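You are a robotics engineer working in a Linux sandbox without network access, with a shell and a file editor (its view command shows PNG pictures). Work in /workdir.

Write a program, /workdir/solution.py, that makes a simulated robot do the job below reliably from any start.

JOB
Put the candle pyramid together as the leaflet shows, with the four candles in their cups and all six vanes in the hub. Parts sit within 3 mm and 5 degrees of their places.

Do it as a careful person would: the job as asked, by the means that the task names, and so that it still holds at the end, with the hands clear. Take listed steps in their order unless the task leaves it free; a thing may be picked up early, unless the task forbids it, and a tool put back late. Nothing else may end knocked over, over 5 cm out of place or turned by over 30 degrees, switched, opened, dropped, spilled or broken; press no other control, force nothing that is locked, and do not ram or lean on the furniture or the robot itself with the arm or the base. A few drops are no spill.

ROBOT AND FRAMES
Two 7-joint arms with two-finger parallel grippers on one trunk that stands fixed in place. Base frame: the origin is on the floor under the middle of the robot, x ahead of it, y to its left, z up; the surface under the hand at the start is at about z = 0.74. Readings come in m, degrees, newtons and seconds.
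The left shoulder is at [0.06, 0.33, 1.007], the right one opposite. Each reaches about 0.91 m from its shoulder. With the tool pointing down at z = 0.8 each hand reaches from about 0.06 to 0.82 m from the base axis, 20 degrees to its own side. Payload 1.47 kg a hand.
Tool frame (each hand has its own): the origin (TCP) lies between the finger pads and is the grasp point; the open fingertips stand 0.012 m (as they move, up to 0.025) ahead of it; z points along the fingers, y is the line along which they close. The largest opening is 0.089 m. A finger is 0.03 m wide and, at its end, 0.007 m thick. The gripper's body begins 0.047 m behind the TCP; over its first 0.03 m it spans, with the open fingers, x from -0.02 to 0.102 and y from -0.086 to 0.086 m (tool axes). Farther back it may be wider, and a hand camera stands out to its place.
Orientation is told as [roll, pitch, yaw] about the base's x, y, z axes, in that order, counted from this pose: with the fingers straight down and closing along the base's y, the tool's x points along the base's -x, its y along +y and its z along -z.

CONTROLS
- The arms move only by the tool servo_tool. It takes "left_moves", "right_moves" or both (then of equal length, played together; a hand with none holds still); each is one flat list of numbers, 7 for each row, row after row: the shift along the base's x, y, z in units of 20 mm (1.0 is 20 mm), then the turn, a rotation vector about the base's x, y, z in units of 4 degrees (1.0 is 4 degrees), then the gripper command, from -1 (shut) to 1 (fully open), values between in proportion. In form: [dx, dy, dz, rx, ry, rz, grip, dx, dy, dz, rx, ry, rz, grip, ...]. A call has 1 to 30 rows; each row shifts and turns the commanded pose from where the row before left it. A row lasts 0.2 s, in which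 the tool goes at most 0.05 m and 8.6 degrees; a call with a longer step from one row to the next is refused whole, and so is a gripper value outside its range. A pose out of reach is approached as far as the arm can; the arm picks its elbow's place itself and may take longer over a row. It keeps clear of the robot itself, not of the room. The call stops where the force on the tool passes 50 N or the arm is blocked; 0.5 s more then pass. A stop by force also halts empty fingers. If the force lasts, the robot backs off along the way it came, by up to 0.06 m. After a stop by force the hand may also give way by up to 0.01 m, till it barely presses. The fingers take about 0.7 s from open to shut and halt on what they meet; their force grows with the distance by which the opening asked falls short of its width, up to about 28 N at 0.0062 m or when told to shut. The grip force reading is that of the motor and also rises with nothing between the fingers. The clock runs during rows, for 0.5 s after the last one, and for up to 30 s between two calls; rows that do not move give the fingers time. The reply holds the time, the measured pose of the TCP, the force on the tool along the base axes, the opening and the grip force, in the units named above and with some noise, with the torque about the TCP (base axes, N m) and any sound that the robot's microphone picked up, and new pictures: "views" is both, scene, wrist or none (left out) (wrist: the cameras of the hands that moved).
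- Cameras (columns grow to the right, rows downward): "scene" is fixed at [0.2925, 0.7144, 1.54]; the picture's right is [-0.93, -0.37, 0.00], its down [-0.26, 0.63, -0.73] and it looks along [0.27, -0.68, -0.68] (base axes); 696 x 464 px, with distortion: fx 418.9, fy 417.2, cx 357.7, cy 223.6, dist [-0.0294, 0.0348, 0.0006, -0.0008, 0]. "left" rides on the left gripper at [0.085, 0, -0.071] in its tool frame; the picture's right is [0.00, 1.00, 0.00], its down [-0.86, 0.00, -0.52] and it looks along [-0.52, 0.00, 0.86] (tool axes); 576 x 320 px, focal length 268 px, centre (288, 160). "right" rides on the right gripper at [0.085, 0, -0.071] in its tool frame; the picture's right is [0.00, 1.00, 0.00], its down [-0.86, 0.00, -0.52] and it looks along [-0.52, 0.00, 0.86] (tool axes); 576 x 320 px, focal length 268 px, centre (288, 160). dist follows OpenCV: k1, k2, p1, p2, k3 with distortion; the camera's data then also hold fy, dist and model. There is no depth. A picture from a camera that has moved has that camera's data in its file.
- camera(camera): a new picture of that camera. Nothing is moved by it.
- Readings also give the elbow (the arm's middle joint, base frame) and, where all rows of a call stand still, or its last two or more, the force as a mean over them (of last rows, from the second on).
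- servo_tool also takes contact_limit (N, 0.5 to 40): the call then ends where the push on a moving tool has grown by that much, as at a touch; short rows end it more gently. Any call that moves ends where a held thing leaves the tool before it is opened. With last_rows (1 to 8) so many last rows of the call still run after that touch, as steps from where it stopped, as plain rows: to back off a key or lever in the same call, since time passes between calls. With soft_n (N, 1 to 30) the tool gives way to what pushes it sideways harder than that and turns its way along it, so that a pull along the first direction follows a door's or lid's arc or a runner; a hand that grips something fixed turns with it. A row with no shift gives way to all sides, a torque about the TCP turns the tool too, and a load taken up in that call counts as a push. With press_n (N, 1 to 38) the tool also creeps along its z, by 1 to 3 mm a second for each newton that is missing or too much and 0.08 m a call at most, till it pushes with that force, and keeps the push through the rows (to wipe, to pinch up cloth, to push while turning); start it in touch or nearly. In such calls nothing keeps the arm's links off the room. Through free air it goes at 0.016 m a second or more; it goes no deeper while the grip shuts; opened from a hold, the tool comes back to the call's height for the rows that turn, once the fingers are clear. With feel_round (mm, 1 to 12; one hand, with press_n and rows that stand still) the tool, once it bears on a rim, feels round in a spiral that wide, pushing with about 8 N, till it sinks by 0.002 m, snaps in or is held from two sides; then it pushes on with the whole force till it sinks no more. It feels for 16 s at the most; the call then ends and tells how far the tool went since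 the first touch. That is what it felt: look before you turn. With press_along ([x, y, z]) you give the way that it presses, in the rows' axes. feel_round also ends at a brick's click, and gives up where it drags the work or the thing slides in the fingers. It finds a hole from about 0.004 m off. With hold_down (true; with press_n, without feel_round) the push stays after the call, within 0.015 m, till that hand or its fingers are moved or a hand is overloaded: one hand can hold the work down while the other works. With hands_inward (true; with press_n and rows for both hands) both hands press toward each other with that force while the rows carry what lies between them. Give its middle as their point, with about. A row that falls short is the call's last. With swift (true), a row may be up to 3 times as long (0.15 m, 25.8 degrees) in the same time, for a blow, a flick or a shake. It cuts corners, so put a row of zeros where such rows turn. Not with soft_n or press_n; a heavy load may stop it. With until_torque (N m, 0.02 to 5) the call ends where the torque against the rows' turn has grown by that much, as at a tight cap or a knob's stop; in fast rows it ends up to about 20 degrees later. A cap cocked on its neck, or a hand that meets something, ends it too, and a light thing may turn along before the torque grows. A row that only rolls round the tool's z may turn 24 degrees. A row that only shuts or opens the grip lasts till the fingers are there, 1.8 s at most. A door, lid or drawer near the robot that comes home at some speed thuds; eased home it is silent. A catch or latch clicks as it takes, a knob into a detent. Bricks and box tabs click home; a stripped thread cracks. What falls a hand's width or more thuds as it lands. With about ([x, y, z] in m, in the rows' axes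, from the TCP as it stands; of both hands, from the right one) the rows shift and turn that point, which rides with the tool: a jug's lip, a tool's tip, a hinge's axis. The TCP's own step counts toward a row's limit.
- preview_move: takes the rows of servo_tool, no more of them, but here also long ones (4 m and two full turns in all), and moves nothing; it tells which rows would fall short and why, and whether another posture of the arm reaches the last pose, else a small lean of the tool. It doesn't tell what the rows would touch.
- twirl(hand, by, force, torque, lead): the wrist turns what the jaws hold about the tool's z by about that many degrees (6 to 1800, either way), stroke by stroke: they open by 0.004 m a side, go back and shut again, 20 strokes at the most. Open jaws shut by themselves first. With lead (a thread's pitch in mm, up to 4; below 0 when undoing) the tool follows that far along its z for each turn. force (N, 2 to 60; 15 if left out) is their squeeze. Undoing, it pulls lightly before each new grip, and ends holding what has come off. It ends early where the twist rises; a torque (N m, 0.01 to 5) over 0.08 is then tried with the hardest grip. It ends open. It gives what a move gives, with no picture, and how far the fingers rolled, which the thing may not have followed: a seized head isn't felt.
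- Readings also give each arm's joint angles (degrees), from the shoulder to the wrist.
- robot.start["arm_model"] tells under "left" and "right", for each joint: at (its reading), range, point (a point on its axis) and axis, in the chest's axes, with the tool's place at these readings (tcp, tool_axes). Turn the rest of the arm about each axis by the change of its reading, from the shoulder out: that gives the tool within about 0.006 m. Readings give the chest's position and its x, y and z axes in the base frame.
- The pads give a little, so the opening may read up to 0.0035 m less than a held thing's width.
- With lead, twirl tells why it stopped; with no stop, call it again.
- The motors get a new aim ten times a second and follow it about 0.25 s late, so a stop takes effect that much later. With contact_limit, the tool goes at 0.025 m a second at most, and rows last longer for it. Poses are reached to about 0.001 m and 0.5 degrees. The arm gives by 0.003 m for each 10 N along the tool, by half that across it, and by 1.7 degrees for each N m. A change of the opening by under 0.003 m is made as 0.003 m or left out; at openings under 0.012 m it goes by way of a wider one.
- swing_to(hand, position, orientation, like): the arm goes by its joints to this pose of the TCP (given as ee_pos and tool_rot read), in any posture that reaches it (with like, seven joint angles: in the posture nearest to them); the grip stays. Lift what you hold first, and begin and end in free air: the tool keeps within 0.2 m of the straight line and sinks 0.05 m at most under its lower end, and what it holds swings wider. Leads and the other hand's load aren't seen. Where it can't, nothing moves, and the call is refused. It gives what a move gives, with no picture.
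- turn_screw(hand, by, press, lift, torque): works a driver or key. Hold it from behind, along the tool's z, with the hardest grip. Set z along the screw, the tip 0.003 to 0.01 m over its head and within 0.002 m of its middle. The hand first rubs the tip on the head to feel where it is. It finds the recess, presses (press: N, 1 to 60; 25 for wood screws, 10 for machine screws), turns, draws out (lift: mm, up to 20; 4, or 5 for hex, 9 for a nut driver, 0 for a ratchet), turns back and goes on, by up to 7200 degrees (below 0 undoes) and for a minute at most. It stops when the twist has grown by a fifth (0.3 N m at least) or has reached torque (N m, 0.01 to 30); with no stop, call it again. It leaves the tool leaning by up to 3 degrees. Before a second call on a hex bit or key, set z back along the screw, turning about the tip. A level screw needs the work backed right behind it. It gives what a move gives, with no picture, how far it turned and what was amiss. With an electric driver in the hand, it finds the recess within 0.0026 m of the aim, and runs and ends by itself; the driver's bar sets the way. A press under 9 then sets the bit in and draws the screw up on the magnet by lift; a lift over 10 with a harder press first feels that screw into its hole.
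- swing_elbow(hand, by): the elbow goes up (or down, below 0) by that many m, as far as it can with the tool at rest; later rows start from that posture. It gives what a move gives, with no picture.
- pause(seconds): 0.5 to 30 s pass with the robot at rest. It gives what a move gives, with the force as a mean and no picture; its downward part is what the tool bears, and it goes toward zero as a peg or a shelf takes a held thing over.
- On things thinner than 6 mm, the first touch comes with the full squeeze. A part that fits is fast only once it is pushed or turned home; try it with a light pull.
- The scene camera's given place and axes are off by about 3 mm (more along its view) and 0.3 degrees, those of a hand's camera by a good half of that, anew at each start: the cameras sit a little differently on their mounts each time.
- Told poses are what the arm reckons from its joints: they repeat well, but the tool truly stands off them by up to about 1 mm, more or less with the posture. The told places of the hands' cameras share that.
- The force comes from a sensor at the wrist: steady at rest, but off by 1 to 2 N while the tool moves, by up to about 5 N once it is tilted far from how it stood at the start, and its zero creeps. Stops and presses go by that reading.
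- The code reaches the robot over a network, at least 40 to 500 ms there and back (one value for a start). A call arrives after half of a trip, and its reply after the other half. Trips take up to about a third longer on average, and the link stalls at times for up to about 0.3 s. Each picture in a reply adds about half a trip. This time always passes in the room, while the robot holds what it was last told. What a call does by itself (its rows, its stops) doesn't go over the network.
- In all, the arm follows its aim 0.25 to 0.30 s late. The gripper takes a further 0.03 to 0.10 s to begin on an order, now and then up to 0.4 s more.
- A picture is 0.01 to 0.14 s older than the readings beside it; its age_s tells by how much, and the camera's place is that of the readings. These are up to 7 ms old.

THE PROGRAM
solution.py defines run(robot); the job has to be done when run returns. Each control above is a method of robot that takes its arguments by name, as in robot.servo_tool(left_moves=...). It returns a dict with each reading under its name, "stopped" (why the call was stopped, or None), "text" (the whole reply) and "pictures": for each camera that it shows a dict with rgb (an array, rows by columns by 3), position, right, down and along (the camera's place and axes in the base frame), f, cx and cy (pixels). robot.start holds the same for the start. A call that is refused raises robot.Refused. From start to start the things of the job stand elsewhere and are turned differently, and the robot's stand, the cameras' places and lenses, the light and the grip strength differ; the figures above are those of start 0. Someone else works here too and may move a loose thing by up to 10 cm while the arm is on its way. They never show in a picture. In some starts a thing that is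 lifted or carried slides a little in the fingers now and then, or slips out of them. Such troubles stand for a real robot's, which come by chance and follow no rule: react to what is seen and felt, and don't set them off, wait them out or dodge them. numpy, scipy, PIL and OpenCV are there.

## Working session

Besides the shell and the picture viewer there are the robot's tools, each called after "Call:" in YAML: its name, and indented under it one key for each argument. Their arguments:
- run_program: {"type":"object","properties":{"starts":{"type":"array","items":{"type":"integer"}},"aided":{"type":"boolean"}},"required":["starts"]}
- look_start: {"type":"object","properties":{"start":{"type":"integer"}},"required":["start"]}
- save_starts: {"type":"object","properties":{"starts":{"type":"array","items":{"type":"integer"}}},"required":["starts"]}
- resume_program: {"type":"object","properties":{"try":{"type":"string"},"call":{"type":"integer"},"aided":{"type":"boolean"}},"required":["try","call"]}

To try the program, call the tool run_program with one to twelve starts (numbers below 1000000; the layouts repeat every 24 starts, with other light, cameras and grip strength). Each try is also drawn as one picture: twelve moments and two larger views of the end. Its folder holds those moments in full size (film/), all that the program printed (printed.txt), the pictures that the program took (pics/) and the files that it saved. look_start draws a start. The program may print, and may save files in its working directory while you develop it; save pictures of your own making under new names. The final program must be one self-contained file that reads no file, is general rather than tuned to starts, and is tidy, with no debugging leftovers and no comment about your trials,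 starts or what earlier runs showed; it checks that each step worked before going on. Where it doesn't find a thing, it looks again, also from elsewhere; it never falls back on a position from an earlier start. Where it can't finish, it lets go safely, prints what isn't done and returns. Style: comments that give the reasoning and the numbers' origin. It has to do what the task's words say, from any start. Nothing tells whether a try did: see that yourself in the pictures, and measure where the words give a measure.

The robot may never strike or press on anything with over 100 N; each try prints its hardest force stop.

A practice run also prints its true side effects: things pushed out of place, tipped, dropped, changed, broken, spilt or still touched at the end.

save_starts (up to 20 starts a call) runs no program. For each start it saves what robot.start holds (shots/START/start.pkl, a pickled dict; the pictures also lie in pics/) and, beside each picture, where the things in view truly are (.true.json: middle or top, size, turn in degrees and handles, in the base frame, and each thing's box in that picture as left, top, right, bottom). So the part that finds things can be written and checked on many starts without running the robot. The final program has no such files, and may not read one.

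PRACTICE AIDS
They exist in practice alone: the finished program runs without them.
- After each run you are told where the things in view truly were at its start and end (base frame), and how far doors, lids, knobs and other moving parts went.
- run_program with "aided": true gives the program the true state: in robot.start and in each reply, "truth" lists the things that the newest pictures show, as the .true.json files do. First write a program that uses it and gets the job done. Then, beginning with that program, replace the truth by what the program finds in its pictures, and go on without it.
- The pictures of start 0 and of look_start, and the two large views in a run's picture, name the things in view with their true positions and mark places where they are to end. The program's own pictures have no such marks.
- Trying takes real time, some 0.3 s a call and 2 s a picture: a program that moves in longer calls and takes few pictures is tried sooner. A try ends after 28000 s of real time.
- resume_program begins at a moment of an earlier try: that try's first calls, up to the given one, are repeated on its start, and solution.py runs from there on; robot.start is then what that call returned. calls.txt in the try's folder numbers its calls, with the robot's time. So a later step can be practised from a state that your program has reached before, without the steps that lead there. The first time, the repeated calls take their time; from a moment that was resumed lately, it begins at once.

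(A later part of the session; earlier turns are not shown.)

View /workdir/runs/012_start11/film.png

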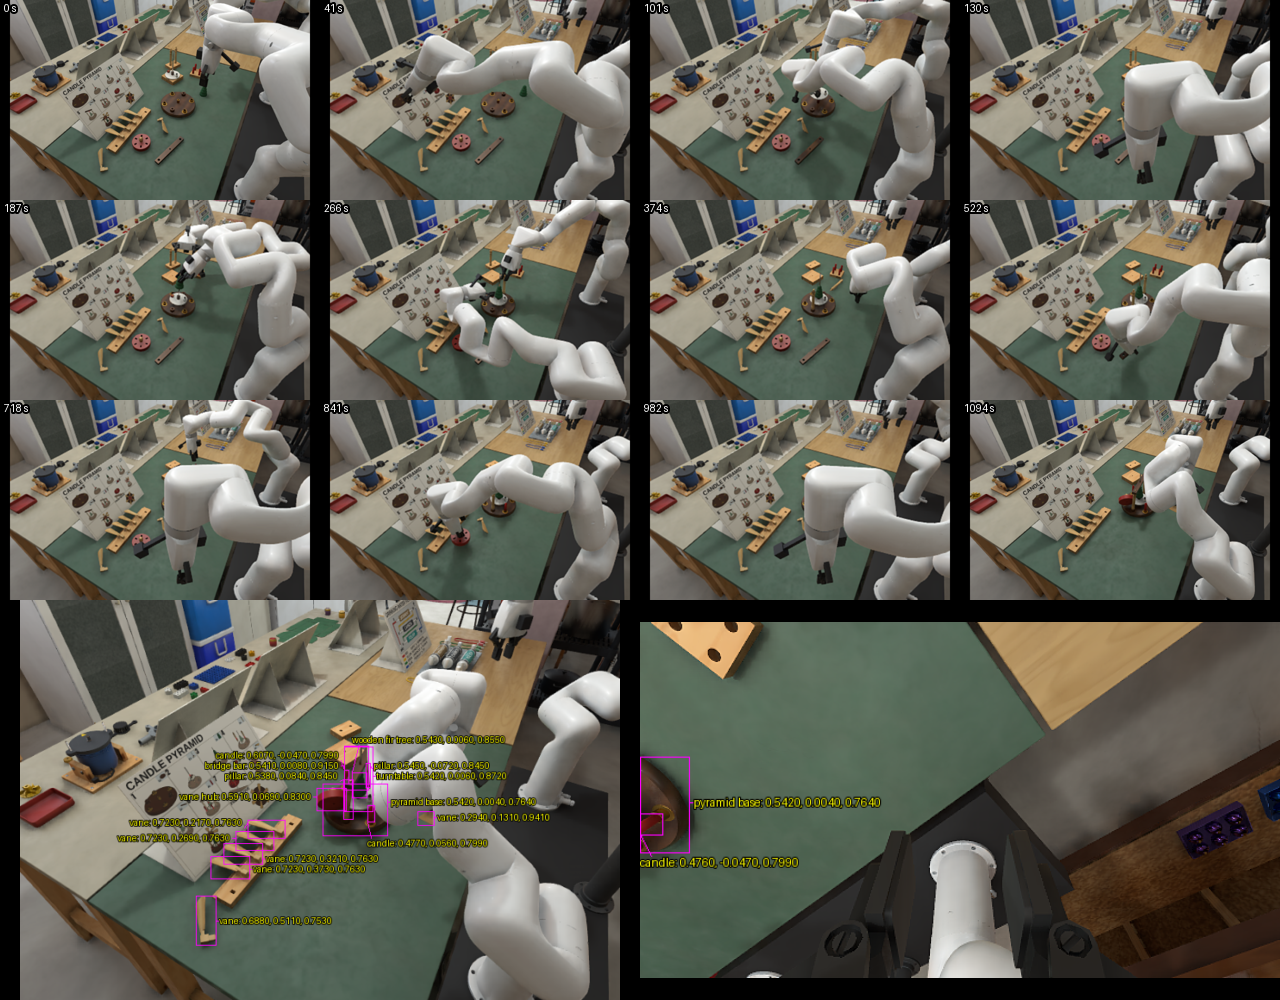

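```bash
cd /workdir/runs/012_start11 && ls | head -5 && wc -l log.txt && grep -n "CHECKPOINT\|TROUBLE\|SEATED\|^take\|lowered\|measured short\|mount" log.txt | cut -c1-170
```

```text
calls.txt
film
film.png
fit001.jpg
fit002.jpg
1082 log.txt
33:mount right [1.4, -0.5, 2.4, -0.1, 0.0, 0.0] 0.71
34:mount left [0.2, -1.0, -2.3, 0.0, 0.0, -0.1] 0.73
180:CHECKPOINT 0 cpu 22
182:take turntable right price 0.1 grip [-1.7, 1.0, 205.9, 168.8, -45.2, 22.2] w 6  
213:   lowered: short 0.9 F [-0.1  0.4  0.6]
218:   measured short 1.6 [-0.1, 0.3, 1.6, 0.0, -0.1, -0.2]
224:   SEATED turntable [0.0, 0.2, 0.9, 0.0, 0.0, -0.2] 0.81275105
226:CHECKPOINT 1 cpu 24
230:take tree left price 1.7 grip [-5.7, 3.3, 64.3, 35.2, 131.2, -14.6] w 32  
278:   lowered: short -1.1 F [-1.  -0.4  3.5]
284:   measured short 0.3 [-0.6, 0.1, 0.3, -0.3, -0.2, -0.1]
291:   SEATED tree [-0.7, 0.2, -0.3, 0.7, 1.0, -0.1] 0.6988771
293:CHECKPOINT 2 cpu 27
297:take pillar right price 0.2 grip [-3.9, 2.2, 145.1, 39.0, 145.5, -10.4] w 18  
329:   lowered: short -0.6 F [-1.4  0.1  2.9]
334:   measured short -1.1 [-0.4, 0.3, -1.1, 0.6, 0.8, -0.2]
340:   SEATED pillar [-0.2, 0.3, 0.7, 0.8, 2.4, -0.2] 0.117721
342:CHECKPOINT 3 cpu 30
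344:take pillar right price 0.2 grip [-3.9, 2.2, 145.1, 39.0, 145.5, -10.4] w 18  
373:   lowered: short -0.8 F [-0.4 -0.2  1.4]
378:   measured short -1.0 [0.3, -0.6, -1.0, -0.3, 0.0, 0.1]
384:   SEATED pillar [0.1, -0.5, -1.2, -0.1, 0.1, 0.1] 0.71657073
386:CHECKPOINT 4 cpu 33
390:take bar left price 1.4 grip [46.4, 0.0, 30.3, 178.5, 0.0, -23.5] w 24  
402:TROUBLE the left arm didn't get where it was sent (stopped in row 5 (left hand): the held thing left the tool; the commanded pose is now the measured one)
477:CHECKPOINT 3 cpu 41
479:take pillar right price 5.8 grip [-18.0, 0.0, 131.0, 127.3, 0.0, 127.3] w 18  
511:   lowered: short -1.6 F [2.4 1.9 1.6]
516:   measured short -1.3 [-0.2, -0.3, -1.3, -0.3, 0.2, 0.6]
522:   SEATED pillar [-0.1, 0.0, -1.1, 0.0, 0.0, 0.6] 0.7518692
525:CHECKPOINT 4 cpu 44
528:take bar left price 1.5 grip [46.4, 0.0, 30.3, 178.5, 0.0, -23.5] w 24  
567:   lowered: short -1.7 F [0.1 0.1 2.4]
575:   measured short -1.5 [-0.1, 0.5, -1.5, 0.5, 0.0, -0.1]
584:   SEATED bar [-0.4, 0.3, -1.6, 1.2, 0.0, -0.1] 0.83261114
586:CHECKPOINT 5 cpu 47
589:take candle right price 0.4 grip [1.9, -0.5, 66.0, -175.0, 23.0, 23.0] w 14  
617:   lowered: short -1.2 F [-0.6 -0.6  2.4]
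622:   measured short -1.5 [0.6, -0.4, -1.5, -0.4, -0.8, 0.3]
628:   SEATED candle [0.8, -0.1, -1.4, 0.2, -0.5, 0.3] 0.9004238
630:CHECKPOINT 6 cpu 52
633:take candle right price 0.3 grip [-0.5, -1.9, 66.0, -102.0, 132.9, 13.4] w 14  
667:   lowered: short -2.5 F [ 0.5 -0.4  0.7]
672:   measured short -2.1 [0.4, 0.9, -2.1, -2.1, 0.5, 0.7]
678:   SEATED candle [0.7, 0.8, -2.6, -1.3, -0.4, 0.7] 0.82231104
681:CHECKPOINT 7 cpu 60
683:take candle right price 0.2 grip [1.0, -1.7, 66.0, -148.4, 85.7, 19.5] w 14  
712:   lowered: short -1.8 F [-0.5 -0.3  2.6]
717:   measured short -1.9 [0.3, -0.6, -1.9, -1.0, -0.8, 0.1]
723:   SEATED candle [-0.1, -0.3, -1.7, -0.2, 0.2, 0.1] 0.9412396
725:CHECKPOINT 8 cpu 64
727:take candle right price 1.3 grip [-2.3, -3.9, 67.2, -76.4, 132.3, 20.5] w 14  
756:   lowered: short -1.5 F [-1.2 -0.3  3.1]
761:   measured short -1.5 [0.1, -0.2, -1.5, 0.3, 0.2, 0.2]
767:   SEATED candle [0.2, -0.4, -1.7, -0.7, 0.1, 0.2] 0.79546297
769:CHECKPOINT 9 cpu 66
772:take hub left price 0.2 grip [1.9, -0.5, 54.0, -175.0, 23.0, 23.0] w 20  
823:   lowered: short 17.4 F [-0.1  0.3  0.3]
832:   measured short 18.1 [0.9, -0.1, 18.1, -0.5, 0.0, -0.4]
855:   lowered: short 17.4 F [0.  0.5 0.3]
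864:   measured short 18.0 [0.4, 0.4, 18.0, 0.2, -0.1, 0.1]
879:   lowered: short 17.4 F [-0.3  0.5  0.2]
888:   measured short 17.9 [0.3, -0.4, 17.9, 0.2, 0.0, 0.1]
903:   lowered: short 17.1 F [0.1 0.3 0.4]
912:   measured short 17.9 [-0.3, -0.4, 17.9, -0.1, -0.1, -0.4]
915:TROUBLE the hub wouldn't go into its seat
983:CHECKPOINT 9 cpu 79
985:take hub right price 0.2 grip [1.0, -1.7, 54.0, -148.4, 85.7, 19.5] w 20  
1040:   lowered: short 10.4 F [ 0.  -0.1 -0.2]
1049:   measured short -10.9 [15.2, 12.5, -10.9, -2.7, 2.5, -0.2]
1059:   SEATED hub [30.8, 24.9, -25.4, -3.1, 3.4, -2.1] 0.18636788
1061:CHECKPOINT 10 cpu 84
1065:take vane left price 3.8 grip [84.4, -22.7, -0.2, 19.4, -87.8, -147.0] w 2 second 
1082:TROUBLE the left arm didn't get where it was sent (it fell short)
```

```bash
cd /workdir/runs/012_start11 && sed -n '181,225p;322,341p' log.txt | cut -c1-190
```

```text
         rows right 16 err [0.6, -1.0, -0.4, 0.3, -0.1, 0.1] F [-0.3  0.1  0. ] w 27.6  t 76
take turntable right price 0.1 grip [-1.7, 1.0, 205.9, 168.8, -45.2, 22.2] w 6  
    fit 1 views [13] offs []
       turntable sup 0.87 n 348 fill 0.96 d [0.6, 0.1, 0.6, 0.0, 0.1, 0.0] T [0.0, -0.5, 4.0] tilt 0.1/0.0
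         rows right 6 err [0.0, 0.6, 0.7, -0.3, 0.1, 0.0] F [-0.3  0.4  0.1] w 27.6  t 78
         rows right 2 err [0.4, -0.3, -0.8, 0.2, 0.0, 0.1] F [-0.5  0.2 -0.1] w 27.6  t 79
         rows right 2 err [-1.3, 0.2, 0.1, 0.0, -0.1, 0.0] F [-0.4  0.3 -0.1] w 27.6  t 80
         rows right 2 err [0.3, -0.3, 0.2, 0.0, 0.0, 0.0] F [-0.3  0.3  0.2] w 27.6  t 81
         rows right 2 err [0.2, -0.2, 0.2, 0.0, 0.0, 0.0] F [-0.1  0.3  0.2] w 27.6  t 82
         rows right 12 err [-0.4, 0.2, -0.7, -0.3, 0.1, 0.0] F [0.  0.4 0.5] w 27.6  t 85
         rows right 2 err [0.4, 0.1, 0.5, 0.3, -0.1, -0.4] F [-0.4  0.4  0. ] w 27.6  t 86
         rows right 2 err [0.3, 0.2, 0.5, 0.0, 0.0, 0.0] F [-0.4  0.4  0.2] w 27.6  t 87
         rows right 2 err [-0.3, 0.7, -0.9, 0.0, 0.0, 0.0] F [-0.5  0.2  0. ] w 27.6  t 88
         rows right 2 err [0.2, -1.0, 0.4, 0.0, 0.0, 0.0] F [-0.2  0.2  0.1] w 27.6  t 89
         rows right 3 err [0.0, 0.1, 0.0, -0.1, 0.0, 0.0] F [-0.1 -0.1  0. ] w 6.0  t 91
         rows right 9 err [-0.5, 0.1, 0.2, 0.1, 0.0, 0.0] F [-0.2  0.2 -1. ] w 6.0  t 93
         rows right 13 err [0.2, -0.4, -0.8, -0.2, -0.1, 0.1] F [-0.2  0.3 -0.9] w 6.0  t 97
         rows left 18 err [-0.6, -0.8, -0.1, 0.2, 0.0, -0.3] F [0.9 0.4 0.3] w 88.8  t 101
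    fit 2 views [14, 15] offs [[-0.5, 0.3, 0.7]]
       turntable sup 0.74 n 588 fill 0.89 d [0.5, -0.3, 1.2, 0.1, -0.3, 0.0] T [0.5, 0.7, 2.4] tilt 0.6/0.0
       base      sup 0.68 n1102 fill 0.65 d [-0.1, 0.2, 0.4, -0.1, 0.1, 0.0] T [0.2, -0.1, 0.3] tilt 0.2/0.0
         rows right 7 err [-0.1, -0.1, -0.2, 0.3, 0.1, 0.3] F [-0.1  0.3 -0.8] w 6.0  t 104
    fit 3 views [16, 17] offs [[-0.5, 0.2, 0.8]]
       turntable sup 0.75 n 609 fill 0.89 d [0.1, 0.4, 0.1, 0.0, 0.1, 0.0] T [0.6, 0.6, 2.4] tilt 0.3/1.0
       base      sup 0.68 n1007 fill 0.69 d [0.2, -0.1, -0.2, 0.0, 0.0, 0.1] T [0.4, -0.2, 0.2] tilt 0.2/0.0
         rows right 2 err [-0.3, 0.0, 0.4, -0.1, 0.1, -0.3] F [-0.4  0.1 -0.9] w 6.0  t 105
         rows right 2 err [0.4, -0.5, -0.4, 0.0, 0.0, 0.0] F [-0.3  0.4 -0.8] w 6.0  t 106
         rows right 2 err [0.2, 0.8, 0.6, 0.0, 0.0, 0.0] F [-0.2  0.3 -1.1] w 6.0  t 107
         rows right 2 err [-0.8, 0.3, -0.1, 0.0, 0.0, 0.0] F [-0.2  0.2 -0.7] w 6.0  t 108
         rows right 9 err [0.3, -0.9, 0.8, -0.2, -0.4, 0.2] F [-0.1  0.3 -0.7] w 6.0  t 110
         rows right 4 err [-0.3, -0.1, -0.9, 0.3, 0.2, -0.2] F [ 0.  -0.1 -0.4] w 6.0  t 112
         rows right 9 err [1.5, 0.3, -3.1, 0.2, 0.2, 0.3] F [-0.1  0.4  0.6] w 6.0 stopped in row 9 (right hand): the force on the tool changed by as much as was asked; the commanded pose no
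   lowered: short 0.9 F [-0.1  0.4  0.6]
         rows right 4 err [-0.9, 0.0, 0.1, 0.0, -0.1, 0.0] F [-0.3  0.5 -0.8] w 6.0  t 116
    fit 4 views [18, 19] offs [[-0.5, 0.2, 1.0]]
       turntable sup 0.77 n 636 fill 0.89 d [-0.1, -0.2, 0.1, -0.1, -0.1, 0.0] T [0.5, 0.0, 2.6] tilt 0.2/0.0
       base      sup 0.68 n1100 fill 0.71 d [0.0, 0.1, -0.1, 0.0, 0.0, 0.0] T [0.4, -0.1, 0.0] tilt 0.2/0.0
   measured short 1.6 [-0.1, 0.3, 1.6, 0.0, -0.1, -0.2]
         rows right 3 err [0.0, -0.2, 0.1, -0.6, 0.0, -0.1] F [-0.6  0.5 -0.3] w 24.0  t 118
         rows right 11 err [0.7, 0.0, -0.5, 0.0, 0.0, 0.0] F [-0.2  0.4  0.1] w 24.0  t 120
    fit 5 views [20, 21] offs [[-0.1, 0.0, 0.5]]
       turntable sup 0.81 n 636 fill 0.90 d [0.1, -0.1, -0.6, -0.1, 0.1, 0.0] T [0.3, 0.3, 2.3] tilt 0.2/0.0
       base      sup 0.67 n1207 fill 0.72 d [-0.2, 0.1, 0.4, 0.0, -0.1, -0.1] T [0.2, 0.0, 0.4] tilt 0.2/0.0
   SEATED turntable [0.0, 0.2, 0.9, 0.0, 0.0, -0.2] 0.81275105
         rows left 18 err [-0.4, 0.4, -0.3, 0.2, 0.1, -0.3] F [ 0.1 -0.2 -0.1] w 88.8  t 125
         rows right 2 err [-0.1, 0.5, -0.2, -0.2, 0.1, -0.2] F [-0.4  0.7  0. ] w 17.6  t 256
         rows right 2 err [0.3, -0.5, -0.3, 0.0, 0.0, 0.0] F [-0.4  0.5 -0.1] w 17.6  t 257
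         rows right 2 err [-0.5, 0.2, 0.6, 0.0, 0.0, 0.0] F [-0.4  0.7  0. ] w 17.6  t 258
         rows right 2 err [0.9, 0.1, -0.4, 0.0, 0.0, 0.0] F [-0.4  0.7 -0.1] w 17.6  t 259
         rows right 9 err [-0.4, -0.2, -0.3, -0.2, 0.2, -0.2] F [-0.5  0.5 -0.2] w 17.6  t 262
         rows right 2 err [0.2, -0.1, 0.4, 0.3, -0.2, 0.1] F [-0.6  0.4  0.1] w 17.6  t 263
         rows right 8 err [-1.3, -0.3, -1.5, -0.1, 0.1, 0.3] F [-1.4  0.1  2.9] w 17.6  t 265
   lowered: short -0.6 F [-1.4  0.1  2.9]
         rows right 4 err [1.0, 0.4, 0.7, 0.3, -0.2, -0.1] F [0.1 0.8 2.2] w 17.6  t 266
    fit 16 views [40, 41] offs [[0.4, -0.2, -0.9]]
       pillar    sup 0.63 n 512 fill 0.91 d [-1.3, -0.2, 1.4, -0.2, 1.0, 0.0] T [0.0, -0.5, -0.8] tilt 0.9/1.0
       base      sup 0.71 n 794 fill 0.61 d [-0.1, 0.1, -0.1, 0.0, 0.0, 0.1] T [0.4, -0.2, 0.1] tilt 0.1/0.0
   measured short -1.1 [-0.4, 0.3, -1.1, 0.6, 0.8, -0.2]
         rows right 3 err [0.3, -0.2, 0.7, 0.0, 0.0, 0.0] F [-0.4  0.4  0.1] w 35.6  t 268
         rows right 11 err [-0.5, -0.1, -0.2, 0.0, 0.0, 0.0] F [-0.5  0.6  0. ] w 35.6  t 271
    fit 17 views [42, 43] offs [[0.2, 0.0, -0.6]]
       pillar    sup 0.12 n 573 fill 0.03 d [0.1, 0.0, 1.8, 0.3, 1.6, 0.0] 
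       base      sup 0.70 n 817 fill 0.64 d [-0.6, -3.3, 0.0, 0.0, 0.0, 0.6] T [-0.2, -0.5, 0.1] tilt 0.1/0.0
   SEATED pillar [-0.2, 0.3, 0.7, 0.8, 2.4, -0.2] 0.117721
         rows left 29 err [0.1, 0.2, 0.1, 0.1, 0.0, 0.1] F [-0.4  0.3  0.1] w 88.8  t 278
```

```bash
cd /workdir/runs/012_start11 && sed -n '390,402p;797,832p;1036,1082p' log.txt | cut -c1-170; sed -n '1,12p' calls.txt | cut -c1-150
```

```text
take bar left price 1.4 grip [46.4, 0.0, 30.3, 178.5, 0.0, -23.5] w 24  
    fit 23 views [53] offs []
       bar       sup 0.88 n 286 fill 0.99 d [-0.2, -0.2, 1.0, 0.0, 0.0, 0.4] T [0.1, -0.7, 1.2] tilt 0.1/0.0
         rows left 6 err [0.5, 0.3, -0.2, 0.0, 0.1, -0.2] F [0.3 0.7 0.3] w 46.0  t 351
         rows left 2 err [0.5, 0.4, -0.3, 0.1, 0.1, 0.3] F [0.1 0.6 0. ] w 46.0  t 352
         rows left 2 err [-0.2, -0.4, -0.3, 0.0, 0.0, 0.0] F [0.1 0.4 0.3] w 46.0  t 353
         rows left 2 err [0.2, -0.3, 1.1, 0.0, 0.0, 0.0] F [0.2 0.6 0.2] w 46.0  t 354
         rows left 2 err [-0.6, 0.5, -0.1, 0.0, 0.0, 0.0] F [0.  0.4 0.4] w 46.0  t 355
         rows left 12 err [0.0, 0.0, -0.3, -0.3, -0.4, -0.1] F [0.5 0.6 0.3] w 46.0  t 358
         rows left 3 err [0.2, 0.1, -0.2, 0.0, 0.0, 0.0] F [0.3 1.  0.9] w 24.0  t 359
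         rows left 9 err [-0.1, 0.1, -0.1, 0.0, 0.1, 0.0] F [ 0.3  0.3 -0.2] w 24.0  t 362
         rows left 19 err [270.4, -84.3, 92.1, 3.0, 0.0, 9.9] F [0.3 0.7 0.7] w 0.0 stopped in row 5 (left hand): the held thing left the tool; the commanded pose is now 
TROUBLE the left arm didn't get where it was sent (stopped in row 5 (left hand): the held thing left the tool; the commanded pose is now the measured one)
       turntable sup 0.92 n 103 fill 0.92 d [0.0, 0.1, 0.1, 0.2, 0.2, 0.0] T [0.0, -0.5, 3.9] tilt 0.4/0.0
       base      sup 0.69 n 471 fill 0.90 d [0.0, -0.3, 0.1, 0.0, 0.0, 0.1] T [-0.6, -0.9, 0.5] tilt 0.0/0.0
       pillar    sup 0.69 n 195 fill 0.96 d [0.0, -0.1, -1.1, -0.3, 0.4, 0.0] T [0.8, 0.0, -0.9] tilt 0.8/0.0
       bar       sup 0.88 n 431 fill 0.95 d [0.0, 0.0, 0.0, -0.3, -0.1, 0.0] T [-0.7, -1.0, -0.0] tilt 1.1/180.0
       pillar    sup 0.84 n 100 fill 0.94 d [0.0, 0.0, 0.1, 0.0, 0.1, 0.0] T [0.6, -1.4, -0.6] tilt 0.3/180.0
         rows left 4 err [-0.3, 0.1, -0.5, -0.3, 0.2, -0.1] F [ 0.3  0.2 -0.9] w 19.2  t 862
    fit 77 views [125, 126] offs [[1.6, 1.2, -0.9]]
       hub       sup 0.83 n 565 fill 0.67 d [0.2, 0.1, 0.2, 0.0, 0.0, 0.0] T [0.0, -1.0, 0.7] tilt 0.1/0.0
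       turntable sup 0.92 n 105 fill 0.83 d [0.0, 0.1, 0.0, 0.2, 0.2, 0.0] T [0.7, -0.5, 4.1] tilt 0.6/0.0
       base      sup 0.68 n 465 fill 0.88 d [0.3, -0.1, 0.2, 0.0, 0.0, 0.0] T [-0.3, -1.0, 0.7] tilt 0.0/0.0
       pillar    sup 0.71 n 177 fill 0.94 d [-0.1, -0.1, -0.8, -0.2, 0.4, 0.0] T [1.6, 0.2, -1.5] tilt 1.3/0.0
       bar       sup 0.88 n 430 fill 0.95 d [0.0, 0.1, 0.0, 0.0, 0.1, 0.0] T [-0.5, -1.1, 0.2] tilt 1.1/180.0
       pillar    sup 0.84 n 104 fill 0.90 d [0.0, 0.0, 0.0, 0.0, 0.0, 0.0] T [0.8, -1.5, -0.5] tilt 0.3/180.0
         rows left 4 err [0.0, -0.7, 0.2, 0.2, -0.3, 0.3] F [ 0.   0.4 -0.8] w 19.2  t 864
    fit 78 views [127, 128] offs [[1.7, 1.3, -1.1]]
       hub       sup 0.82 n 572 fill 0.68 d [-0.3, 0.2, -0.3, -0.1, 0.0, 0.0] T [-0.6, -1.1, 0.8] tilt 0.9/1.0
       turntable sup 0.92 n  99 fill 0.86 d [-0.1, 0.0, 0.0, 0.2, 0.2, 0.0] T [1.1, -0.4, 4.3] tilt 0.9/0.0
       base      sup 0.67 n 464 fill 0.81 d [0.0, 0.0, 0.2, 0.0, 0.0, 0.0] T [-0.3, -1.0, 0.9] tilt 0.0/0.0
       pillar    sup 0.70 n 179 fill 0.95 d [-0.1, -0.1, -0.5, -0.1, 0.2, 0.0] T [1.8, 0.2, -1.9] tilt 1.5/0.0
       bar       sup 0.88 n 433 fill 0.93 d [0.0, 0.1, -0.1, 0.0, 0.0, 0.0] T [-0.6, -1.1, 0.3] tilt 1.1/180.0
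       pillar    sup 0.86 n 105 fill 0.93 d [0.0, 0.1, 0.3, -0.1, 0.1, 0.0] T [0.5, -1.5, 0.0] tilt 0.2/180.0
         rows left 2 err [0.3, 0.3, 0.0, 0.1, 0.1, -0.3] F [-0.2  0.4 -1. ] w 19.2  t 866
         rows left 2 err [-0.7, -0.7, -0.3, 0.1, 0.0, 0.0] F [-0.2  0.2 -0.9] w 19.2  t 867
         rows left 2 err [-0.4, 0.9, 0.1, -0.1, 0.0, 0.0] F [-0.1  0.4 -1. ] w 19.2  t 868
         rows left 2 err [0.3, -0.2, 0.0, 0.0, 0.0, 0.0] F [ 0.2  0.3 -0.8] w 19.2  t 869
         rows left 9 err [-0.5, 0.6, -3.4, -0.3, 0.1, 0.4] F [-0.1  0.3  0.3] w 19.2 stopped in row 9 (left hand): the force on the tool changed by as much as was asked; 
   lowered: short 17.4 F [-0.1  0.3  0.3]
         rows left 4 err [0.8, -0.8, 0.2, 0.0, 0.0, 0.0] F [-0.2  0.1 -0.7] w 19.2  t 873
    fit 79 views [129, 130] offs [[1.8, 1.3, -0.9]]
       hub       sup 0.82 n 567 fill 0.69 d [0.0, -0.1, 0.0, 0.0, 0.0, 0.0] T [0.0, -0.6, 0.8] tilt 0.5/1.0
       turntable sup 0.93 n  94 fill 0.91 d [-0.1, 0.1, 0.1, 0.1, 0.1, 0.0] T [1.0, -0.3, 4.2] tilt 1.0/0.0
       base      sup 0.68 n 456 fill 0.81 d [-0.1, 0.0, -0.2, 0.0, 0.0, 0.1] T [-0.5, -1.0, 0.7] tilt 0.0/0.0
       pillar    sup 0.70 n 179 fill 0.97 d [0.0, 0.0, 0.2, 0.0, 0.0, 0.0] T [1.7, 0.2, -1.8] tilt 1.5/0.0
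       bar       sup 0.89 n 429 fill 0.97 d [0.0, 0.1, 0.0, 0.1, 0.0, -0.1] T [-0.7, -1.1, 0.1] tilt 1.0/180.0
       pillar    sup 0.84 n 101 fill 0.94 d [0.0, 0.0, 0.1, -0.1, 0.0, 0.0] T [0.4, -1.5, -0.1] tilt 0.2/180.0
   measured short 18.1 [0.9, -0.1, 18.1, -0.5, 0.0, -0.4]
         rows right 2 err [-0.3, -0.1, 0.3, 0.1, 0.0, 0.0] F [-0.3 -0.4 -1.2] w 20.0  t 1037
         rows right 2 err [-0.4, -0.2, 0.2, 0.0, 0.0, 0.0] F [-0.2 -0.3 -1.2] w 20.0  t 1038
         rows right 7 err [0.3, -0.4, -1.0, 0.1, -0.2, -0.2] F [ 0.1 -0.3 -1.4] w 20.0  t 1040
         rows right 4 err [-1.0, 0.4, -1.4, -0.1, 0.3, 0.3] F [ 0.  -0.1 -0.2] w 20.0 stopped in row 4 (right hand): the force on the tool changed by as much as was asked
   lowered: short 10.4 F [ 0.  -0.1 -0.2]
         rows right 4 err [0.1, 0.0, 0.2, 0.0, 0.0, 0.0] F [-0.1 -0.2 -1.3] w 20.0  t 1043
    fit 113 views [166, 167] offs [[-0.6, -0.3, -0.2]]
       hub       sup 0.81 n 513 fill 0.62 d [-0.1, 0.2, 0.1, 0.0, 0.1, 0.0] T [0.9, -0.3, 0.4] tilt 2.4/2.0
       turntable sup 0.12 n 111 fill 0.66 d [0.3, 0.2, -3.6, -0.7, 3.2, 0.0] T [7.4, 15.2, 13.5] tilt 7.4/0.0
       base      sup 0.72 n 202 fill 0.81 d [0.3, -0.2, -0.6, 0.0, 0.0, 0.0] T [0.2, -0.2, -0.3] tilt 0.2/0.0
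       pillar    sup 0.83 n  46 fill 0.47 d [0.0, 0.0, 0.8, -0.1, 0.0, 0.0] T [-0.1, -0.7, 4.4] tilt 0.7/0.0
       bar       sup 0.89 n 318 fill 0.98 d [0.2, 0.1, 0.5, 0.1, 0.0, -0.1] T [0.2, 0.1, -0.2] tilt 0.6/180.0
       pillar    sup 0.72 n 217 fill 0.94 d [0.0, 0.1, -1.0, -0.1, -0.5, 0.0] T [1.4, -2.3, -2.7] tilt 1.4/180.0
   measured short -10.9 [15.2, 12.5, -10.9, -2.7, 2.5, -0.2]
         rows right 3 err [0.0, 0.1, 0.1, 0.0, 0.0, 0.0] F [ 0.1  0.2 -0.7] w 37.2  t 1045
         rows right 11 err [0.8, 0.2, -0.2, 0.0, 0.0, 0.1] F [ 0.  -0.1 -0.5] w 37.2  t 1048
    fit 114 views [168, 169] offs [[-0.3, 0.1, 0.2]]
       hub       sup 0.19 n 515 fill 0.01 d [-0.1, 0.3, -0.3, -0.4, 1.0, -1.9] 
       turntable sup 0.16 n 237 fill 0.25 d [0.1, 0.2, 0.0, 0.5, 0.1, 0.0] 
       base      sup 0.63 n 206 fill 0.69 d [-1.4, 0.2, 0.3, 0.0, 0.0, 1.1] T [-1.2, -0.0, -0.0] tilt 0.2/0.0
       pillar    sup 0.26 n  38 fill 0.00 d [0.0, 0.0, 0.3, -0.1, 0.7, 0.0] T [3.0, -2.0, 3.9] tilt 0.7/4.0
       bar       sup 0.22 n 286 fill 0.72 d [0.0, -0.1, 3.6, 0.0, 0.1, 0.7] T [-0.2, -3.5, 2.6] tilt 0.7/180.0
       pillar    sup 0.77 n 201 fill 0.79 d [0.1, 0.3, 1.3, 3.5, 0.3, 0.0] T [0.3, -1.2, -2.2] tilt 3.6/176.0
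   SEATED hub [30.8, 24.9, -25.4, -3.1, 3.4, -2.1] 0.18636788
         rows left 30 err [0.2, 0.8, -0.6, 0.3, 0.0, 0.1] F [-0.7  0.4 -0.1] w 88.8  t 1055
CHECKPOINT 10 cpu 84
         rows right 30 err [-1.3, -0.4, -0.1, 0.2, -0.4, 0.0] F [-0.1 -0.1 -0.2] w 37.2  t 1062
         rows right 1 err [0.6, 0.4, -0.4, 0.0, 0.0, 0.0] F [-0.3  0.1 -0.2] w 37.2  t 1063
         rows left 16 err [-0.1, -0.4, 0.8, 0.0, -0.1, -0.4] F [-0.2  0.5 -0.7] w 15.2  t 1067
take vane left price 3.8 grip [84.4, -22.7, -0.2, 19.4, -87.8, -147.0] w 2 second 
    fit 115 views [170] offs []
       vane      sup 0.76 n 362 fill 1.00 d [-0.8, -0.2, -1.4, 0.6, -1.3, 0.4] 
         rows left 6 err [-0.3, -0.2, -0.3, -0.2, 0.0, 0.1] F [ 0.1  0.8 -0.7] w 15.2  t 1069
         rows left 2 err [0.5, 0.2, -0.1, -0.2, -0.1, 0.2] F [ 0.1  0.5 -0.8] w 15.2  t 1070
         rows left 2 err [-0.3, -0.1, -0.4, 0.0, 0.0, 0.0] F [-0.1  0.4 -0.7] w 15.2  t 1071
         rows left 2 err [0.0, 0.9, 0.6, 0.0, 0.0, 0.0] F [ 0.1  0.8 -0.8] w 15.2  t 1072
         rows left 2 err [0.2, -0.6, 0.5, 0.0, 0.0, 0.0] F [ 0.4  0.3 -0.6] w 15.2  t 1073
         rows left 12 err [-0.4, 0.2, 0.0, -0.1, 0.3, -0.1] F [ 0.3  1.  -0.5] w 15.2  t 1076
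         rows left 2 err [-0.2, 0.0, -0.4, 0.1, -0.1, -0.4] F [ 0.1  0.7 -0.4] w 15.2  t 1077
         rows left 2 err [0.7, -0.4, 0.7, 0.0, 0.1, -0.1] F [ 0.2  0.5 -0.8] w 15.2  t 1078
         rows left 2 err [-0.1, 0.3, -0.4, 0.0, -0.1, 0.1] F [-0.1  0.6 -0.8] w 15.2  t 1079
         rows left 2 err [0.0, 0.2, -0.4, 0.0, 0.0, 0.0] F [ 0.2  0.5 -0.6] w 15.2  t 1080
         rows left 3 err [0.1, -0.1, 0.0, 0.5, 0.2, 0.1] F [-0.1  0.8 -0.3] w 2.4  t 1082
         rows left 9 err [-0.1, -0.3, -0.1, -0.4, -0.4, 0.2] F [ 0.2  0.7 -0.8] w 2.4  t 1084
         rows left 30 err [-0.2, -0.3, -1.1, 0.3, 0.3, -0.1] F [-2.6 -0.9 -2.2] w 2.4  t 1094
         rows left 26 err [252.1, 1.1, -177.0, -1.5, 96.3, -46.2] F [-2.5 -0.1 -1.7] w 2.4  t 1094
TROUBLE the left arm didn't get where it was sent (it fell short)
1 1.8 s servo_tool
2 3.2 s servo_tool
3 7.3 s swing_to
4 10.8 s swing_to
5 12.2 s servo_tool
6 13.4 s servo_tool
7 15.1 s servo_tool
8 16.3 s servo_tool
9 18.9 s servo_tool
10 19.0 s camera
11 21.1 s servo_tool
12 21.1 s camera
```

```bash
cd /workdir/runs/012_start11 && tail -3 calls.txt; python3 -c "
import cv2,numpy as np,re
a=[cv2.imread('fit%03d.jpg'%i) for i in (16,17,79)]
cv2.imwrite('/workdir/tmp/m1.png',np.vstack(a))
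E=[]
for l in open('log.txt'):
    m=re.match(r'\s+rows \w+ (\d+) err (\[.*?\]) F .* w [\d.]+  t',l)
    if m: E.append([int(m[1])]+eval(m[2]))
E=np.array(E);E=E[np.abs(E[:,1:]).max(1)<5]
for lo,hi in ((2,2),(3,3),(4,9),(10,30)):
    s=E[(E[:,0]>=lo)&(E[:,0]<=hi)];print(lo,hi,len(s),s[:,1:].mean(0).round(2),s[:,1:].std(0).round(2),np.abs(s[:,1:]).max(0))
"; sed -n '403,478p' log.txt | grep -A1 "found\|fit" | grep "found pillar\|found bar"; ls pics | head -3; ls film
```

```text
629 1084.3 s servo_tool
630 1093.6 s servo_tool
631 1094.4 s servo_tool
2 2 156 [-0.02  0.   -0.01 -0.01  0.02 -0.  ] [0.45 0.45 0.48 0.13 0.12 0.11] [1.3 1.  1.2 0.5 0.5 0.5]
3 3 40 [ 0.    0.04  0.04 -0.    0.02 -0.  ] [0.22 0.32 0.16 0.13 0.08 0.04] [1.  1.1 0.7 0.6 0.4 0.1]
4 9 126 [ 0.01 -0.03 -0.03  0.01 -0.02  0.  ] [0.44 0.41 0.45 0.16 0.17 0.15] [1.3 1.3 1.5 0.4 0.5 0.5]
10 30 122 [-0.11  0.   -0.    0.   -0.01 -0.01] [0.61 0.5  0.56 0.17 0.18 0.17] [1.8 1.1 1.7 0.6 0.4 0.6]
   found bar 1.80 [0.416 0.301 0.747]
   found pillar 1.82 [ 0.515 -0.227  0.75 ]
000_left.json
000_left.png
000_right.json
00_0s.png
01_41s.png
02_101s.png
03_130s.png
04_187s.png
05_266s.png
06_374s.png
07_522s.png
08_718s.png
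09_841s.png
10_982s.png
11_1094s.png
```

View /workdir/tmp/m1.png

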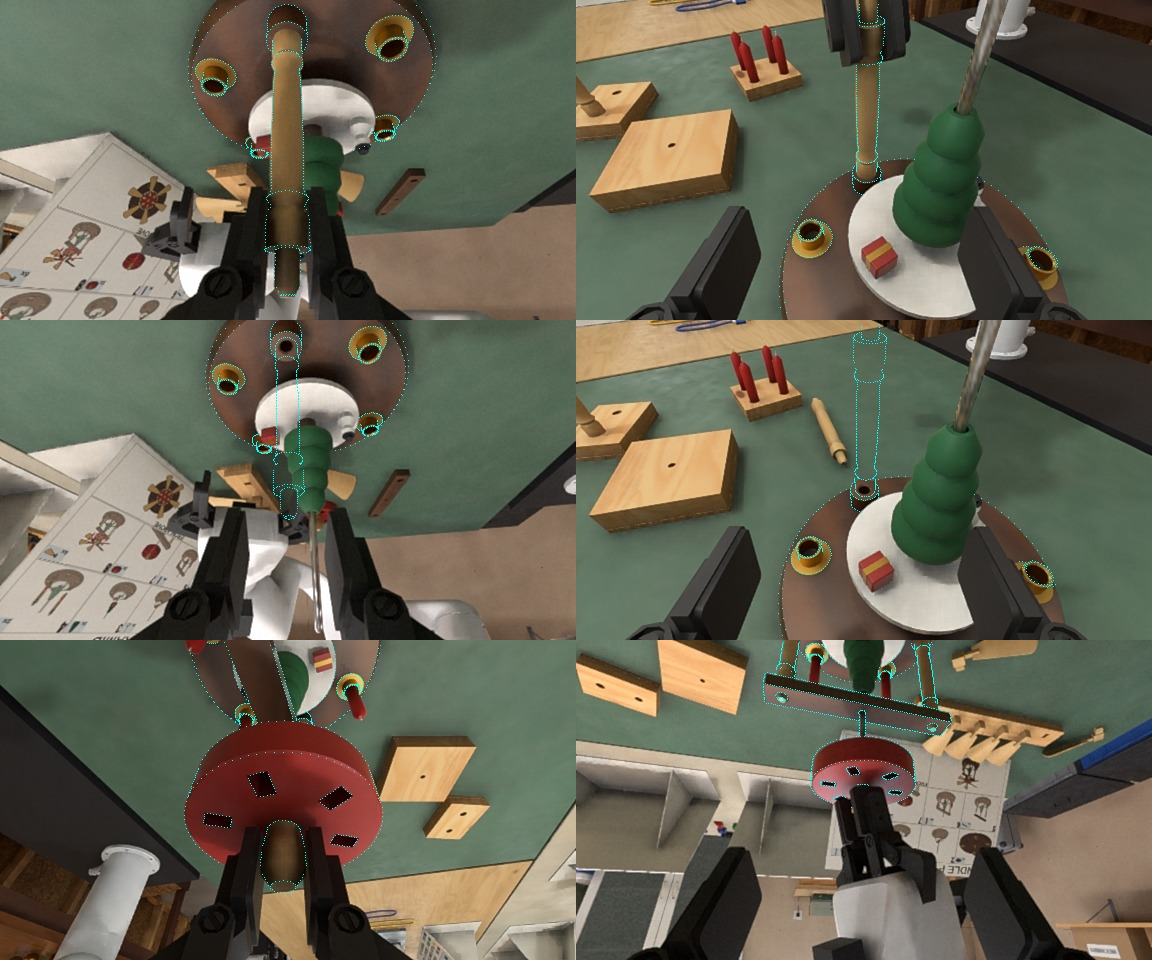

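```bash
cd /workdir && awk '$2>=262 && $2<=272' runs/012_start11/calls.txt; cat > solution.py <<'EOF'
import cv2,numpy as np
def run(robot):
    print(list(robot.start.keys()))
    ims=[]
    def shot():
        ims.append(robot.camera(camera='left')['pictures']['left']['rgb'][:,150:480,::-1])
    shot()
    r=robot.servo_tool(right_moves=[0,0,0,0,0,0,-0.19]*3);print(r['text'][:400]);shot()
    robot.pause(seconds=3);shot()
    r=robot.servo_tool(right_moves=[0,-0.15,0.3,0,0,0,-0.19]*8);shot()
    cv2.imwrite('seq.png',np.hstack(ims))
EOF
```

```text
149 262.6 s servo_tool
150 264.9 s servo_tool
151 266.3 s servo_tool
152 266.3 s camera
153 266.4 s camera
154 268.0 s servo_tool
155 270.9 s servo_tool
156 270.9 s camera
157 271.0 s camera
```

Call:
resume_program:
  try: "012_start11"
  call: 153
  aided: true

```text
start 11: the program ran to its end; ended at 274 s after 7 calls; force stops 0; side effects: none; picture: runs/013_start11/film.png
truly, at the start (base frame, m): pyramid base middle [0.544, 0.008, 0.764], turned -90.0 degrees; turntable middle [0.698, -0.216, 0.854], turned -106.0 degrees; wooden fir tree middle [0.445, -0.163, 0.777], turned -43.0 degrees; pillar middle [0.776, -0.337, 0.825], turned -111.0 degrees; pillar middle [0.758, -0.384, 0.825], turned -111.0 degrees; bridge bar middle [0.441, 0.31, 0.747], turned 76.0 degrees; candle middle [0.539, -0.329, 0.781], turned -87.0 degrees; candle middle [0.585, -0.326, 0.781], turned -87.0 degrees; candle middle [0.542, -0.375, 0.781], turned -87.0 degrees; candle middle [0.588, -0.372, 0.781], turned -87.0 degrees; vane hub middle [0.584, 0.344, 0.765], turned 1.0 degrees; vane middle [0.688, 0.511, 0.753], turned -45.0 degrees; vane middle [0.723, 0.373, 0.763], turned 0.0 degrees; vane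 middle [0.723, 0.321, 0.763], turned 0.0 degrees; vane middle [0.723, 0.269, 0.763], turned 0.0 degrees; vane middle [0.723, 0.217, 0.763], turned 0.0 degrees
truly, at the end (base frame, m): pyramid base middle [0.544, 0.005, 0.764], turned -89.0 degrees; turntable middle [0.543, 0.005, 0.872], turned -88.0 degrees; wooden fir tree middle [0.543, 0.005, 0.855], turned -25.0 degrees; pillar middle [0.776, -0.337, 0.825], turned -111.0 degrees; pillar middle [0.517, -0.218, 0.749], turned -10.0 degrees; bridge bar middle [0.441, 0.31, 0.747], turned 76.0 degrees; candle middle [0.539, -0.329, 0.781], turned -87.0 degrees; candle middle [0.585, -0.326, 0.781], turned -87.0 degrees; candle middle [0.542, -0.375, 0.781], turned -87.0 degrees; candle middle [0.588, -0.372, 0.781], turned -87.0 degrees; vane hub middle [0.584, 0.344, 0.765], turned 1.0 degrees; vane middle [0.688, 0.511, 0.753], turned -45.0 degrees; vane middle [0.723, 0.373, 0.763], turned 0.0 degrees; vane middle [0.723, 0.321, 0.763], turned 0.0 degrees; vane middle [0.723, 0.269, 0.763], turned 0.0 degrees; vane middle [0.723, 0.217, 0.763], turned 0.0 degrees
['stopped', 'text', 'time', 'left_ee_pos', 'left_tool_rot', 'left_wrist_force', 'left_wrist_torque', 'left_gripper_width', 'left_finger_force', 'left_joint angles', 'left_elbow', 'right_ee_pos', 'right_tool_rot', 'right_wrist_force', 'right_wrist_torque', 'right_gripper_width', 'right_finger_force', 'right_joint angles', 'right_elbow', 'chest position', 'chest axes', 'taken', 'truth', 'pictures', 'arm_model']
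time: 268.0
left_ee_pos: [0.6046, 0.0256, 0.8574]
left_tool_rot: [-0.2, 76.1, 59.9]
left_wrist_force: [0.5, 0.8, 0.1]
left_mean force: [0.33, 0.76, 0.01]
left_wrist_torque: [0.08, 0.06, -0.04]
left_gripper_width: 0.0888
left_finger_force: 0.0
left_joint angles: [157.0, -81.1, -116.8, 64.9, 9.3, 79.7, -107.9]
left_elbow: [0.348, 0.4009, 1.0289]
right_ee_pos: [0.5449, -0.0715, 0.9092]
right_tool_rot
```

View /workdir/runs/013_start11/seq.png

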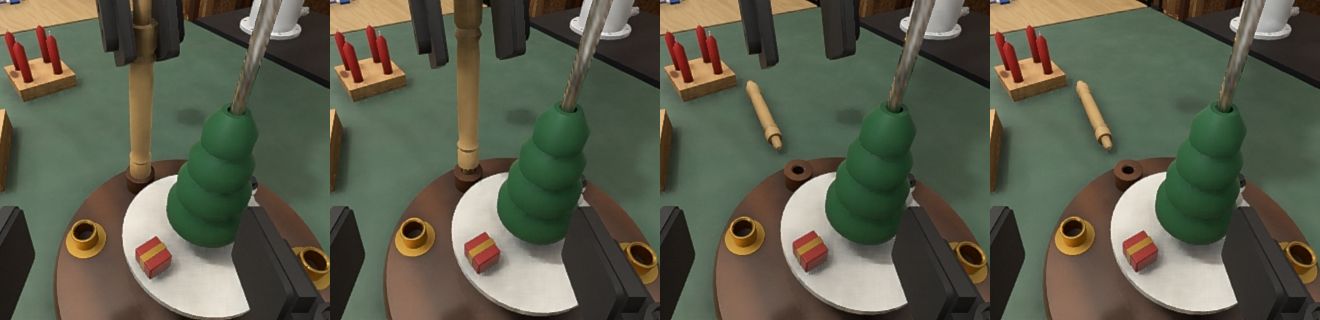

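View /workdir/runs/012_start11/film/05_266s.png

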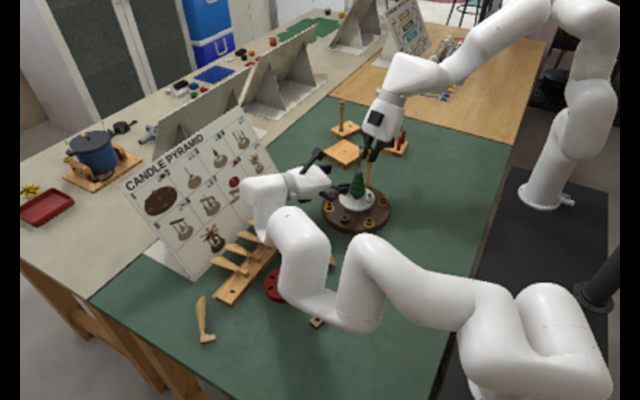

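```bash
cd /workdir && cat > solution.py <<'EOF'
import cv2,numpy as np,time
def run(robot):
    ims=[]
    def shot():
        r=robot.camera(camera='left')
        ims.append(r['pictures']['left']['rgb'][:260,190:350,::-1])
        T=r['truth'];T=T['things'] if isinstance(T,dict) else T
        print([(t['centre'],t['tilt']) for t in T if t['name'] in('pillar','pyramid base') and t['centre'][0]<0.7])
    r=robot.servo_tool(right_moves=[0,0,0.075,0,0,0,-1]+[0,0,0,0,0,0,-1]*3);print(r['right_wrist_force'],r['right_ee_pos'])
    shot()
    r=robot.servo_tool(right_moves=[0,0,0,0,0,0,-0.19]);shot()
    for i in range(6):
        time.sleep(0.2);shot()
    cv2.imwrite('seq.png',np.hstack(ims))
EOF
```

```text
(no output)
```

Call:
resume_program:
  try: "012_start11"
  call: 153
  aided: true

```text
start 11: the program ran to its end; ended at 271 s after 10 calls; force stops 0; side effects: none; picture: runs/014_start11/film.png
truly, at the start (base frame, m): pyramid base middle [0.544, 0.008, 0.764], turned -90.0 degrees; turntable middle [0.698, -0.216, 0.854], turned -106.0 degrees; wooden fir tree middle [0.445, -0.163, 0.777], turned -43.0 degrees; pillar middle [0.776, -0.337, 0.825], turned -111.0 degrees; pillar middle [0.758, -0.384, 0.825], turned -111.0 degrees; bridge bar middle [0.441, 0.31, 0.747], turned 76.0 degrees; candle middle [0.539, -0.329, 0.781], turned -87.0 degrees; candle middle [0.585, -0.326, 0.781], turned -87.0 degrees; candle middle [0.542, -0.375, 0.781], turned -87.0 degrees; candle middle [0.588, -0.372, 0.781], turned -87.0 degrees; vane hub middle [0.584, 0.344, 0.765], turned 1.0 degrees; vane middle [0.688, 0.511, 0.753], turned -45.0 degrees; vane middle [0.723, 0.373, 0.763], turned 0.0 degrees; vane middle [0.723, 0.321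, 0.763], turned 0.0 degrees; vane middle [0.723, 0.269, 0.763], turned 0.0 degrees; vane middle [0.723, 0.217, 0.763], turned 0.0 degrees
truly, at the end (base frame, m): pyramid base middle [0.544, 0.008, 0.764], turned -90.0 degrees; turntable middle [0.544, 0.008, 0.872], turned -86.0 degrees; wooden fir tree middle [0.544, 0.007, 0.855], turned -22.0 degrees; pillar middle [0.776, -0.337, 0.825], turned -111.0 degrees; pillar middle [0.544, -0.07, 0.845], turned -74.0 degrees; bridge bar middle [0.441, 0.31, 0.747], turned 76.0 degrees; candle middle [0.539, -0.329, 0.781], turned -87.0 degrees; candle middle [0.585, -0.326, 0.781], turned -87.0 degrees; candle middle [0.542, -0.375, 0.781], turned -87.0 degrees; candle middle [0.588, -0.372, 0.781], turned -87.0 degrees; vane hub middle [0.584, 0.344, 0.765], turned 1.0 degrees; vane middle [0.688, 0.511, 0.753], turned -45.0 degrees; vane middle [0.723, 0.373, 0.763], turned 0.0 degrees; vane middle [0.723, 0.321, 0.763], turned 0.0 degrees; vane middle [0.723, 0.269, 0.763], turned 0.0 degrees; vane middle [0.723, 0.217, 0.763], turned 0.0 degrees
[-0.3, 0.6, -0.5] [0.5452, -0.0713, 0.911]
[([0.544, 0.008, 0.764], 0), ([0.545, -0.069, 0.846], 1)]
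[([0.544, 0.008, 0.764], 0), ([0.545, -0.07, 0.845], 0)]
[([0.544, 0.008, 0.764], 0), ([0.544, -0.07, 0.845], 0)]
[([0.544, 0.008, 0.764], 0), ([0.544, -0.07, 0.845], 1)]
[([0.544, 0.008, 0.764], 0), ([0.544, -0.07, 0.845], 0)]
[([0.544, 0.008, 0.764], 0), ([0.544, -0.07, 0.845], 1)]
[([0.544, 0.008, 0.764], 0), ([0.544, -0.07, 0.845], 1)]
[([0.544, 0.008, 0.764], 0), ([0.544, -0.07, 0.845], 1)]
```

```bash
cd /workdir && cat > solution.py <<'EOF'
def run(robot):
    t=robot.start['text']
    print('\n'.join(l[:400] for l in t.splitlines() if not l.startswith(('right','chest','truth'))))
EOF
```

```text
(no output)
```

Call:
resume_program:
  try: "012_start11"
  call: 631

```text
start 11: the program ran to its end; ended at 1094 s after 0 calls; force stops 0; side effects: none; picture: runs/015_start11/film.png
truly, at the start (base frame, m): pyramid base middle [0.544, 0.008, 0.764], turned -90.0 degrees; turntable middle [0.698, -0.216, 0.854], turned -106.0 degrees; wooden fir tree middle [0.445, -0.163, 0.777], turned -43.0 degrees; pillar middle [0.776, -0.337, 0.825], turned -111.0 degrees; pillar middle [0.758, -0.384, 0.825], turned -111.0 degrees; bridge bar middle [0.441, 0.31, 0.747], turned 76.0 degrees; candle middle [0.539, -0.329, 0.781], turned -87.0 degrees; candle middle [0.585, -0.326, 0.781], turned -87.0 degrees; candle middle [0.542, -0.375, 0.781], turned -87.0 degrees; candle middle [0.588, -0.372, 0.781], turned -87.0 degrees; vane hub middle [0.584, 0.344, 0.765], turned 1.0 degrees; vane middle [0.688, 0.511, 0.753], turned -45.0 degrees; vane middle [0.723, 0.373, 0.763], turned 0.0 degrees; vane middle [0.723, 0.321, 0.763], turned 0.0 degrees; vane middle [0.723, 0.269, 0.763], turned 0.0 degrees; vane middle [0.723, 0.217, 0.763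], turned 0.0 degrees
truly, at the end (base frame, m): pyramid base middle [0.544, 0.005, 0.764], turned -89.0 degrees; turntable middle [0.544, 0.005, 0.872], turned -88.0 degrees; wooden fir tree middle [0.544, 0.005, 0.855], turned -25.0 degrees; pillar middle [0.543, 0.082, 0.844], turned -164.0 degrees; pillar middle [0.577, -0.198, 0.749], turned -155.0 degrees; bridge bar middle [0.389, -0.176, 0.747], turned -9.0 degrees; candle middle [0.539, -0.329, 0.781], turned -87.0 degrees; candle middle [0.585, -0.326, 0.781], turned -91.0 degrees; candle middle [0.542, -0.375, 0.781], turned -87.0 degrees; candle middle [0.588, -0.372, 0.781], turned -87.0 degrees; vane hub middle [0.584, 0.344, 0.765], turned 1.0 degrees; vane middle [0.688, 0.511, 0.753], turned -45.0 degrees; vane middle [0.723, 0.373, 0.763], turned 0.0 degrees; vane middle [0.723, 0.321, 0.763], turned 0.0 degrees; vane middle [0.723, 0.269, 0.763], turned 0.0 degrees; vane middle [0.723, 0.217, 0.763], turned 0.0 degrees
time: 1094.4
left_ee_pos: [0.3304, 0.142, 1.0894]
left_tool_rot: [58.4, -49.6, 15.6]
left_wrist_force: [-2.8, -0.6, -1.5]
left_wrist_torque: [0.23, -0.19, -0.33]
left_gripper_width: 0.0
left_finger_force: 22.5
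left_joint angles: [-3.2, 45.9, 93.9, 99.6, -52.9, 156.1, -43.4]
left_elbow: [0.2702, 0.2891, 1.214]
left hand out of reach, approached as far as the arm can: row 4 (row 4: the arm would meet the robot's body; short by 0.008 m and 7.0 degrees)
left joints allow a turn about the tool's z of: [50.0, 0.0]
```

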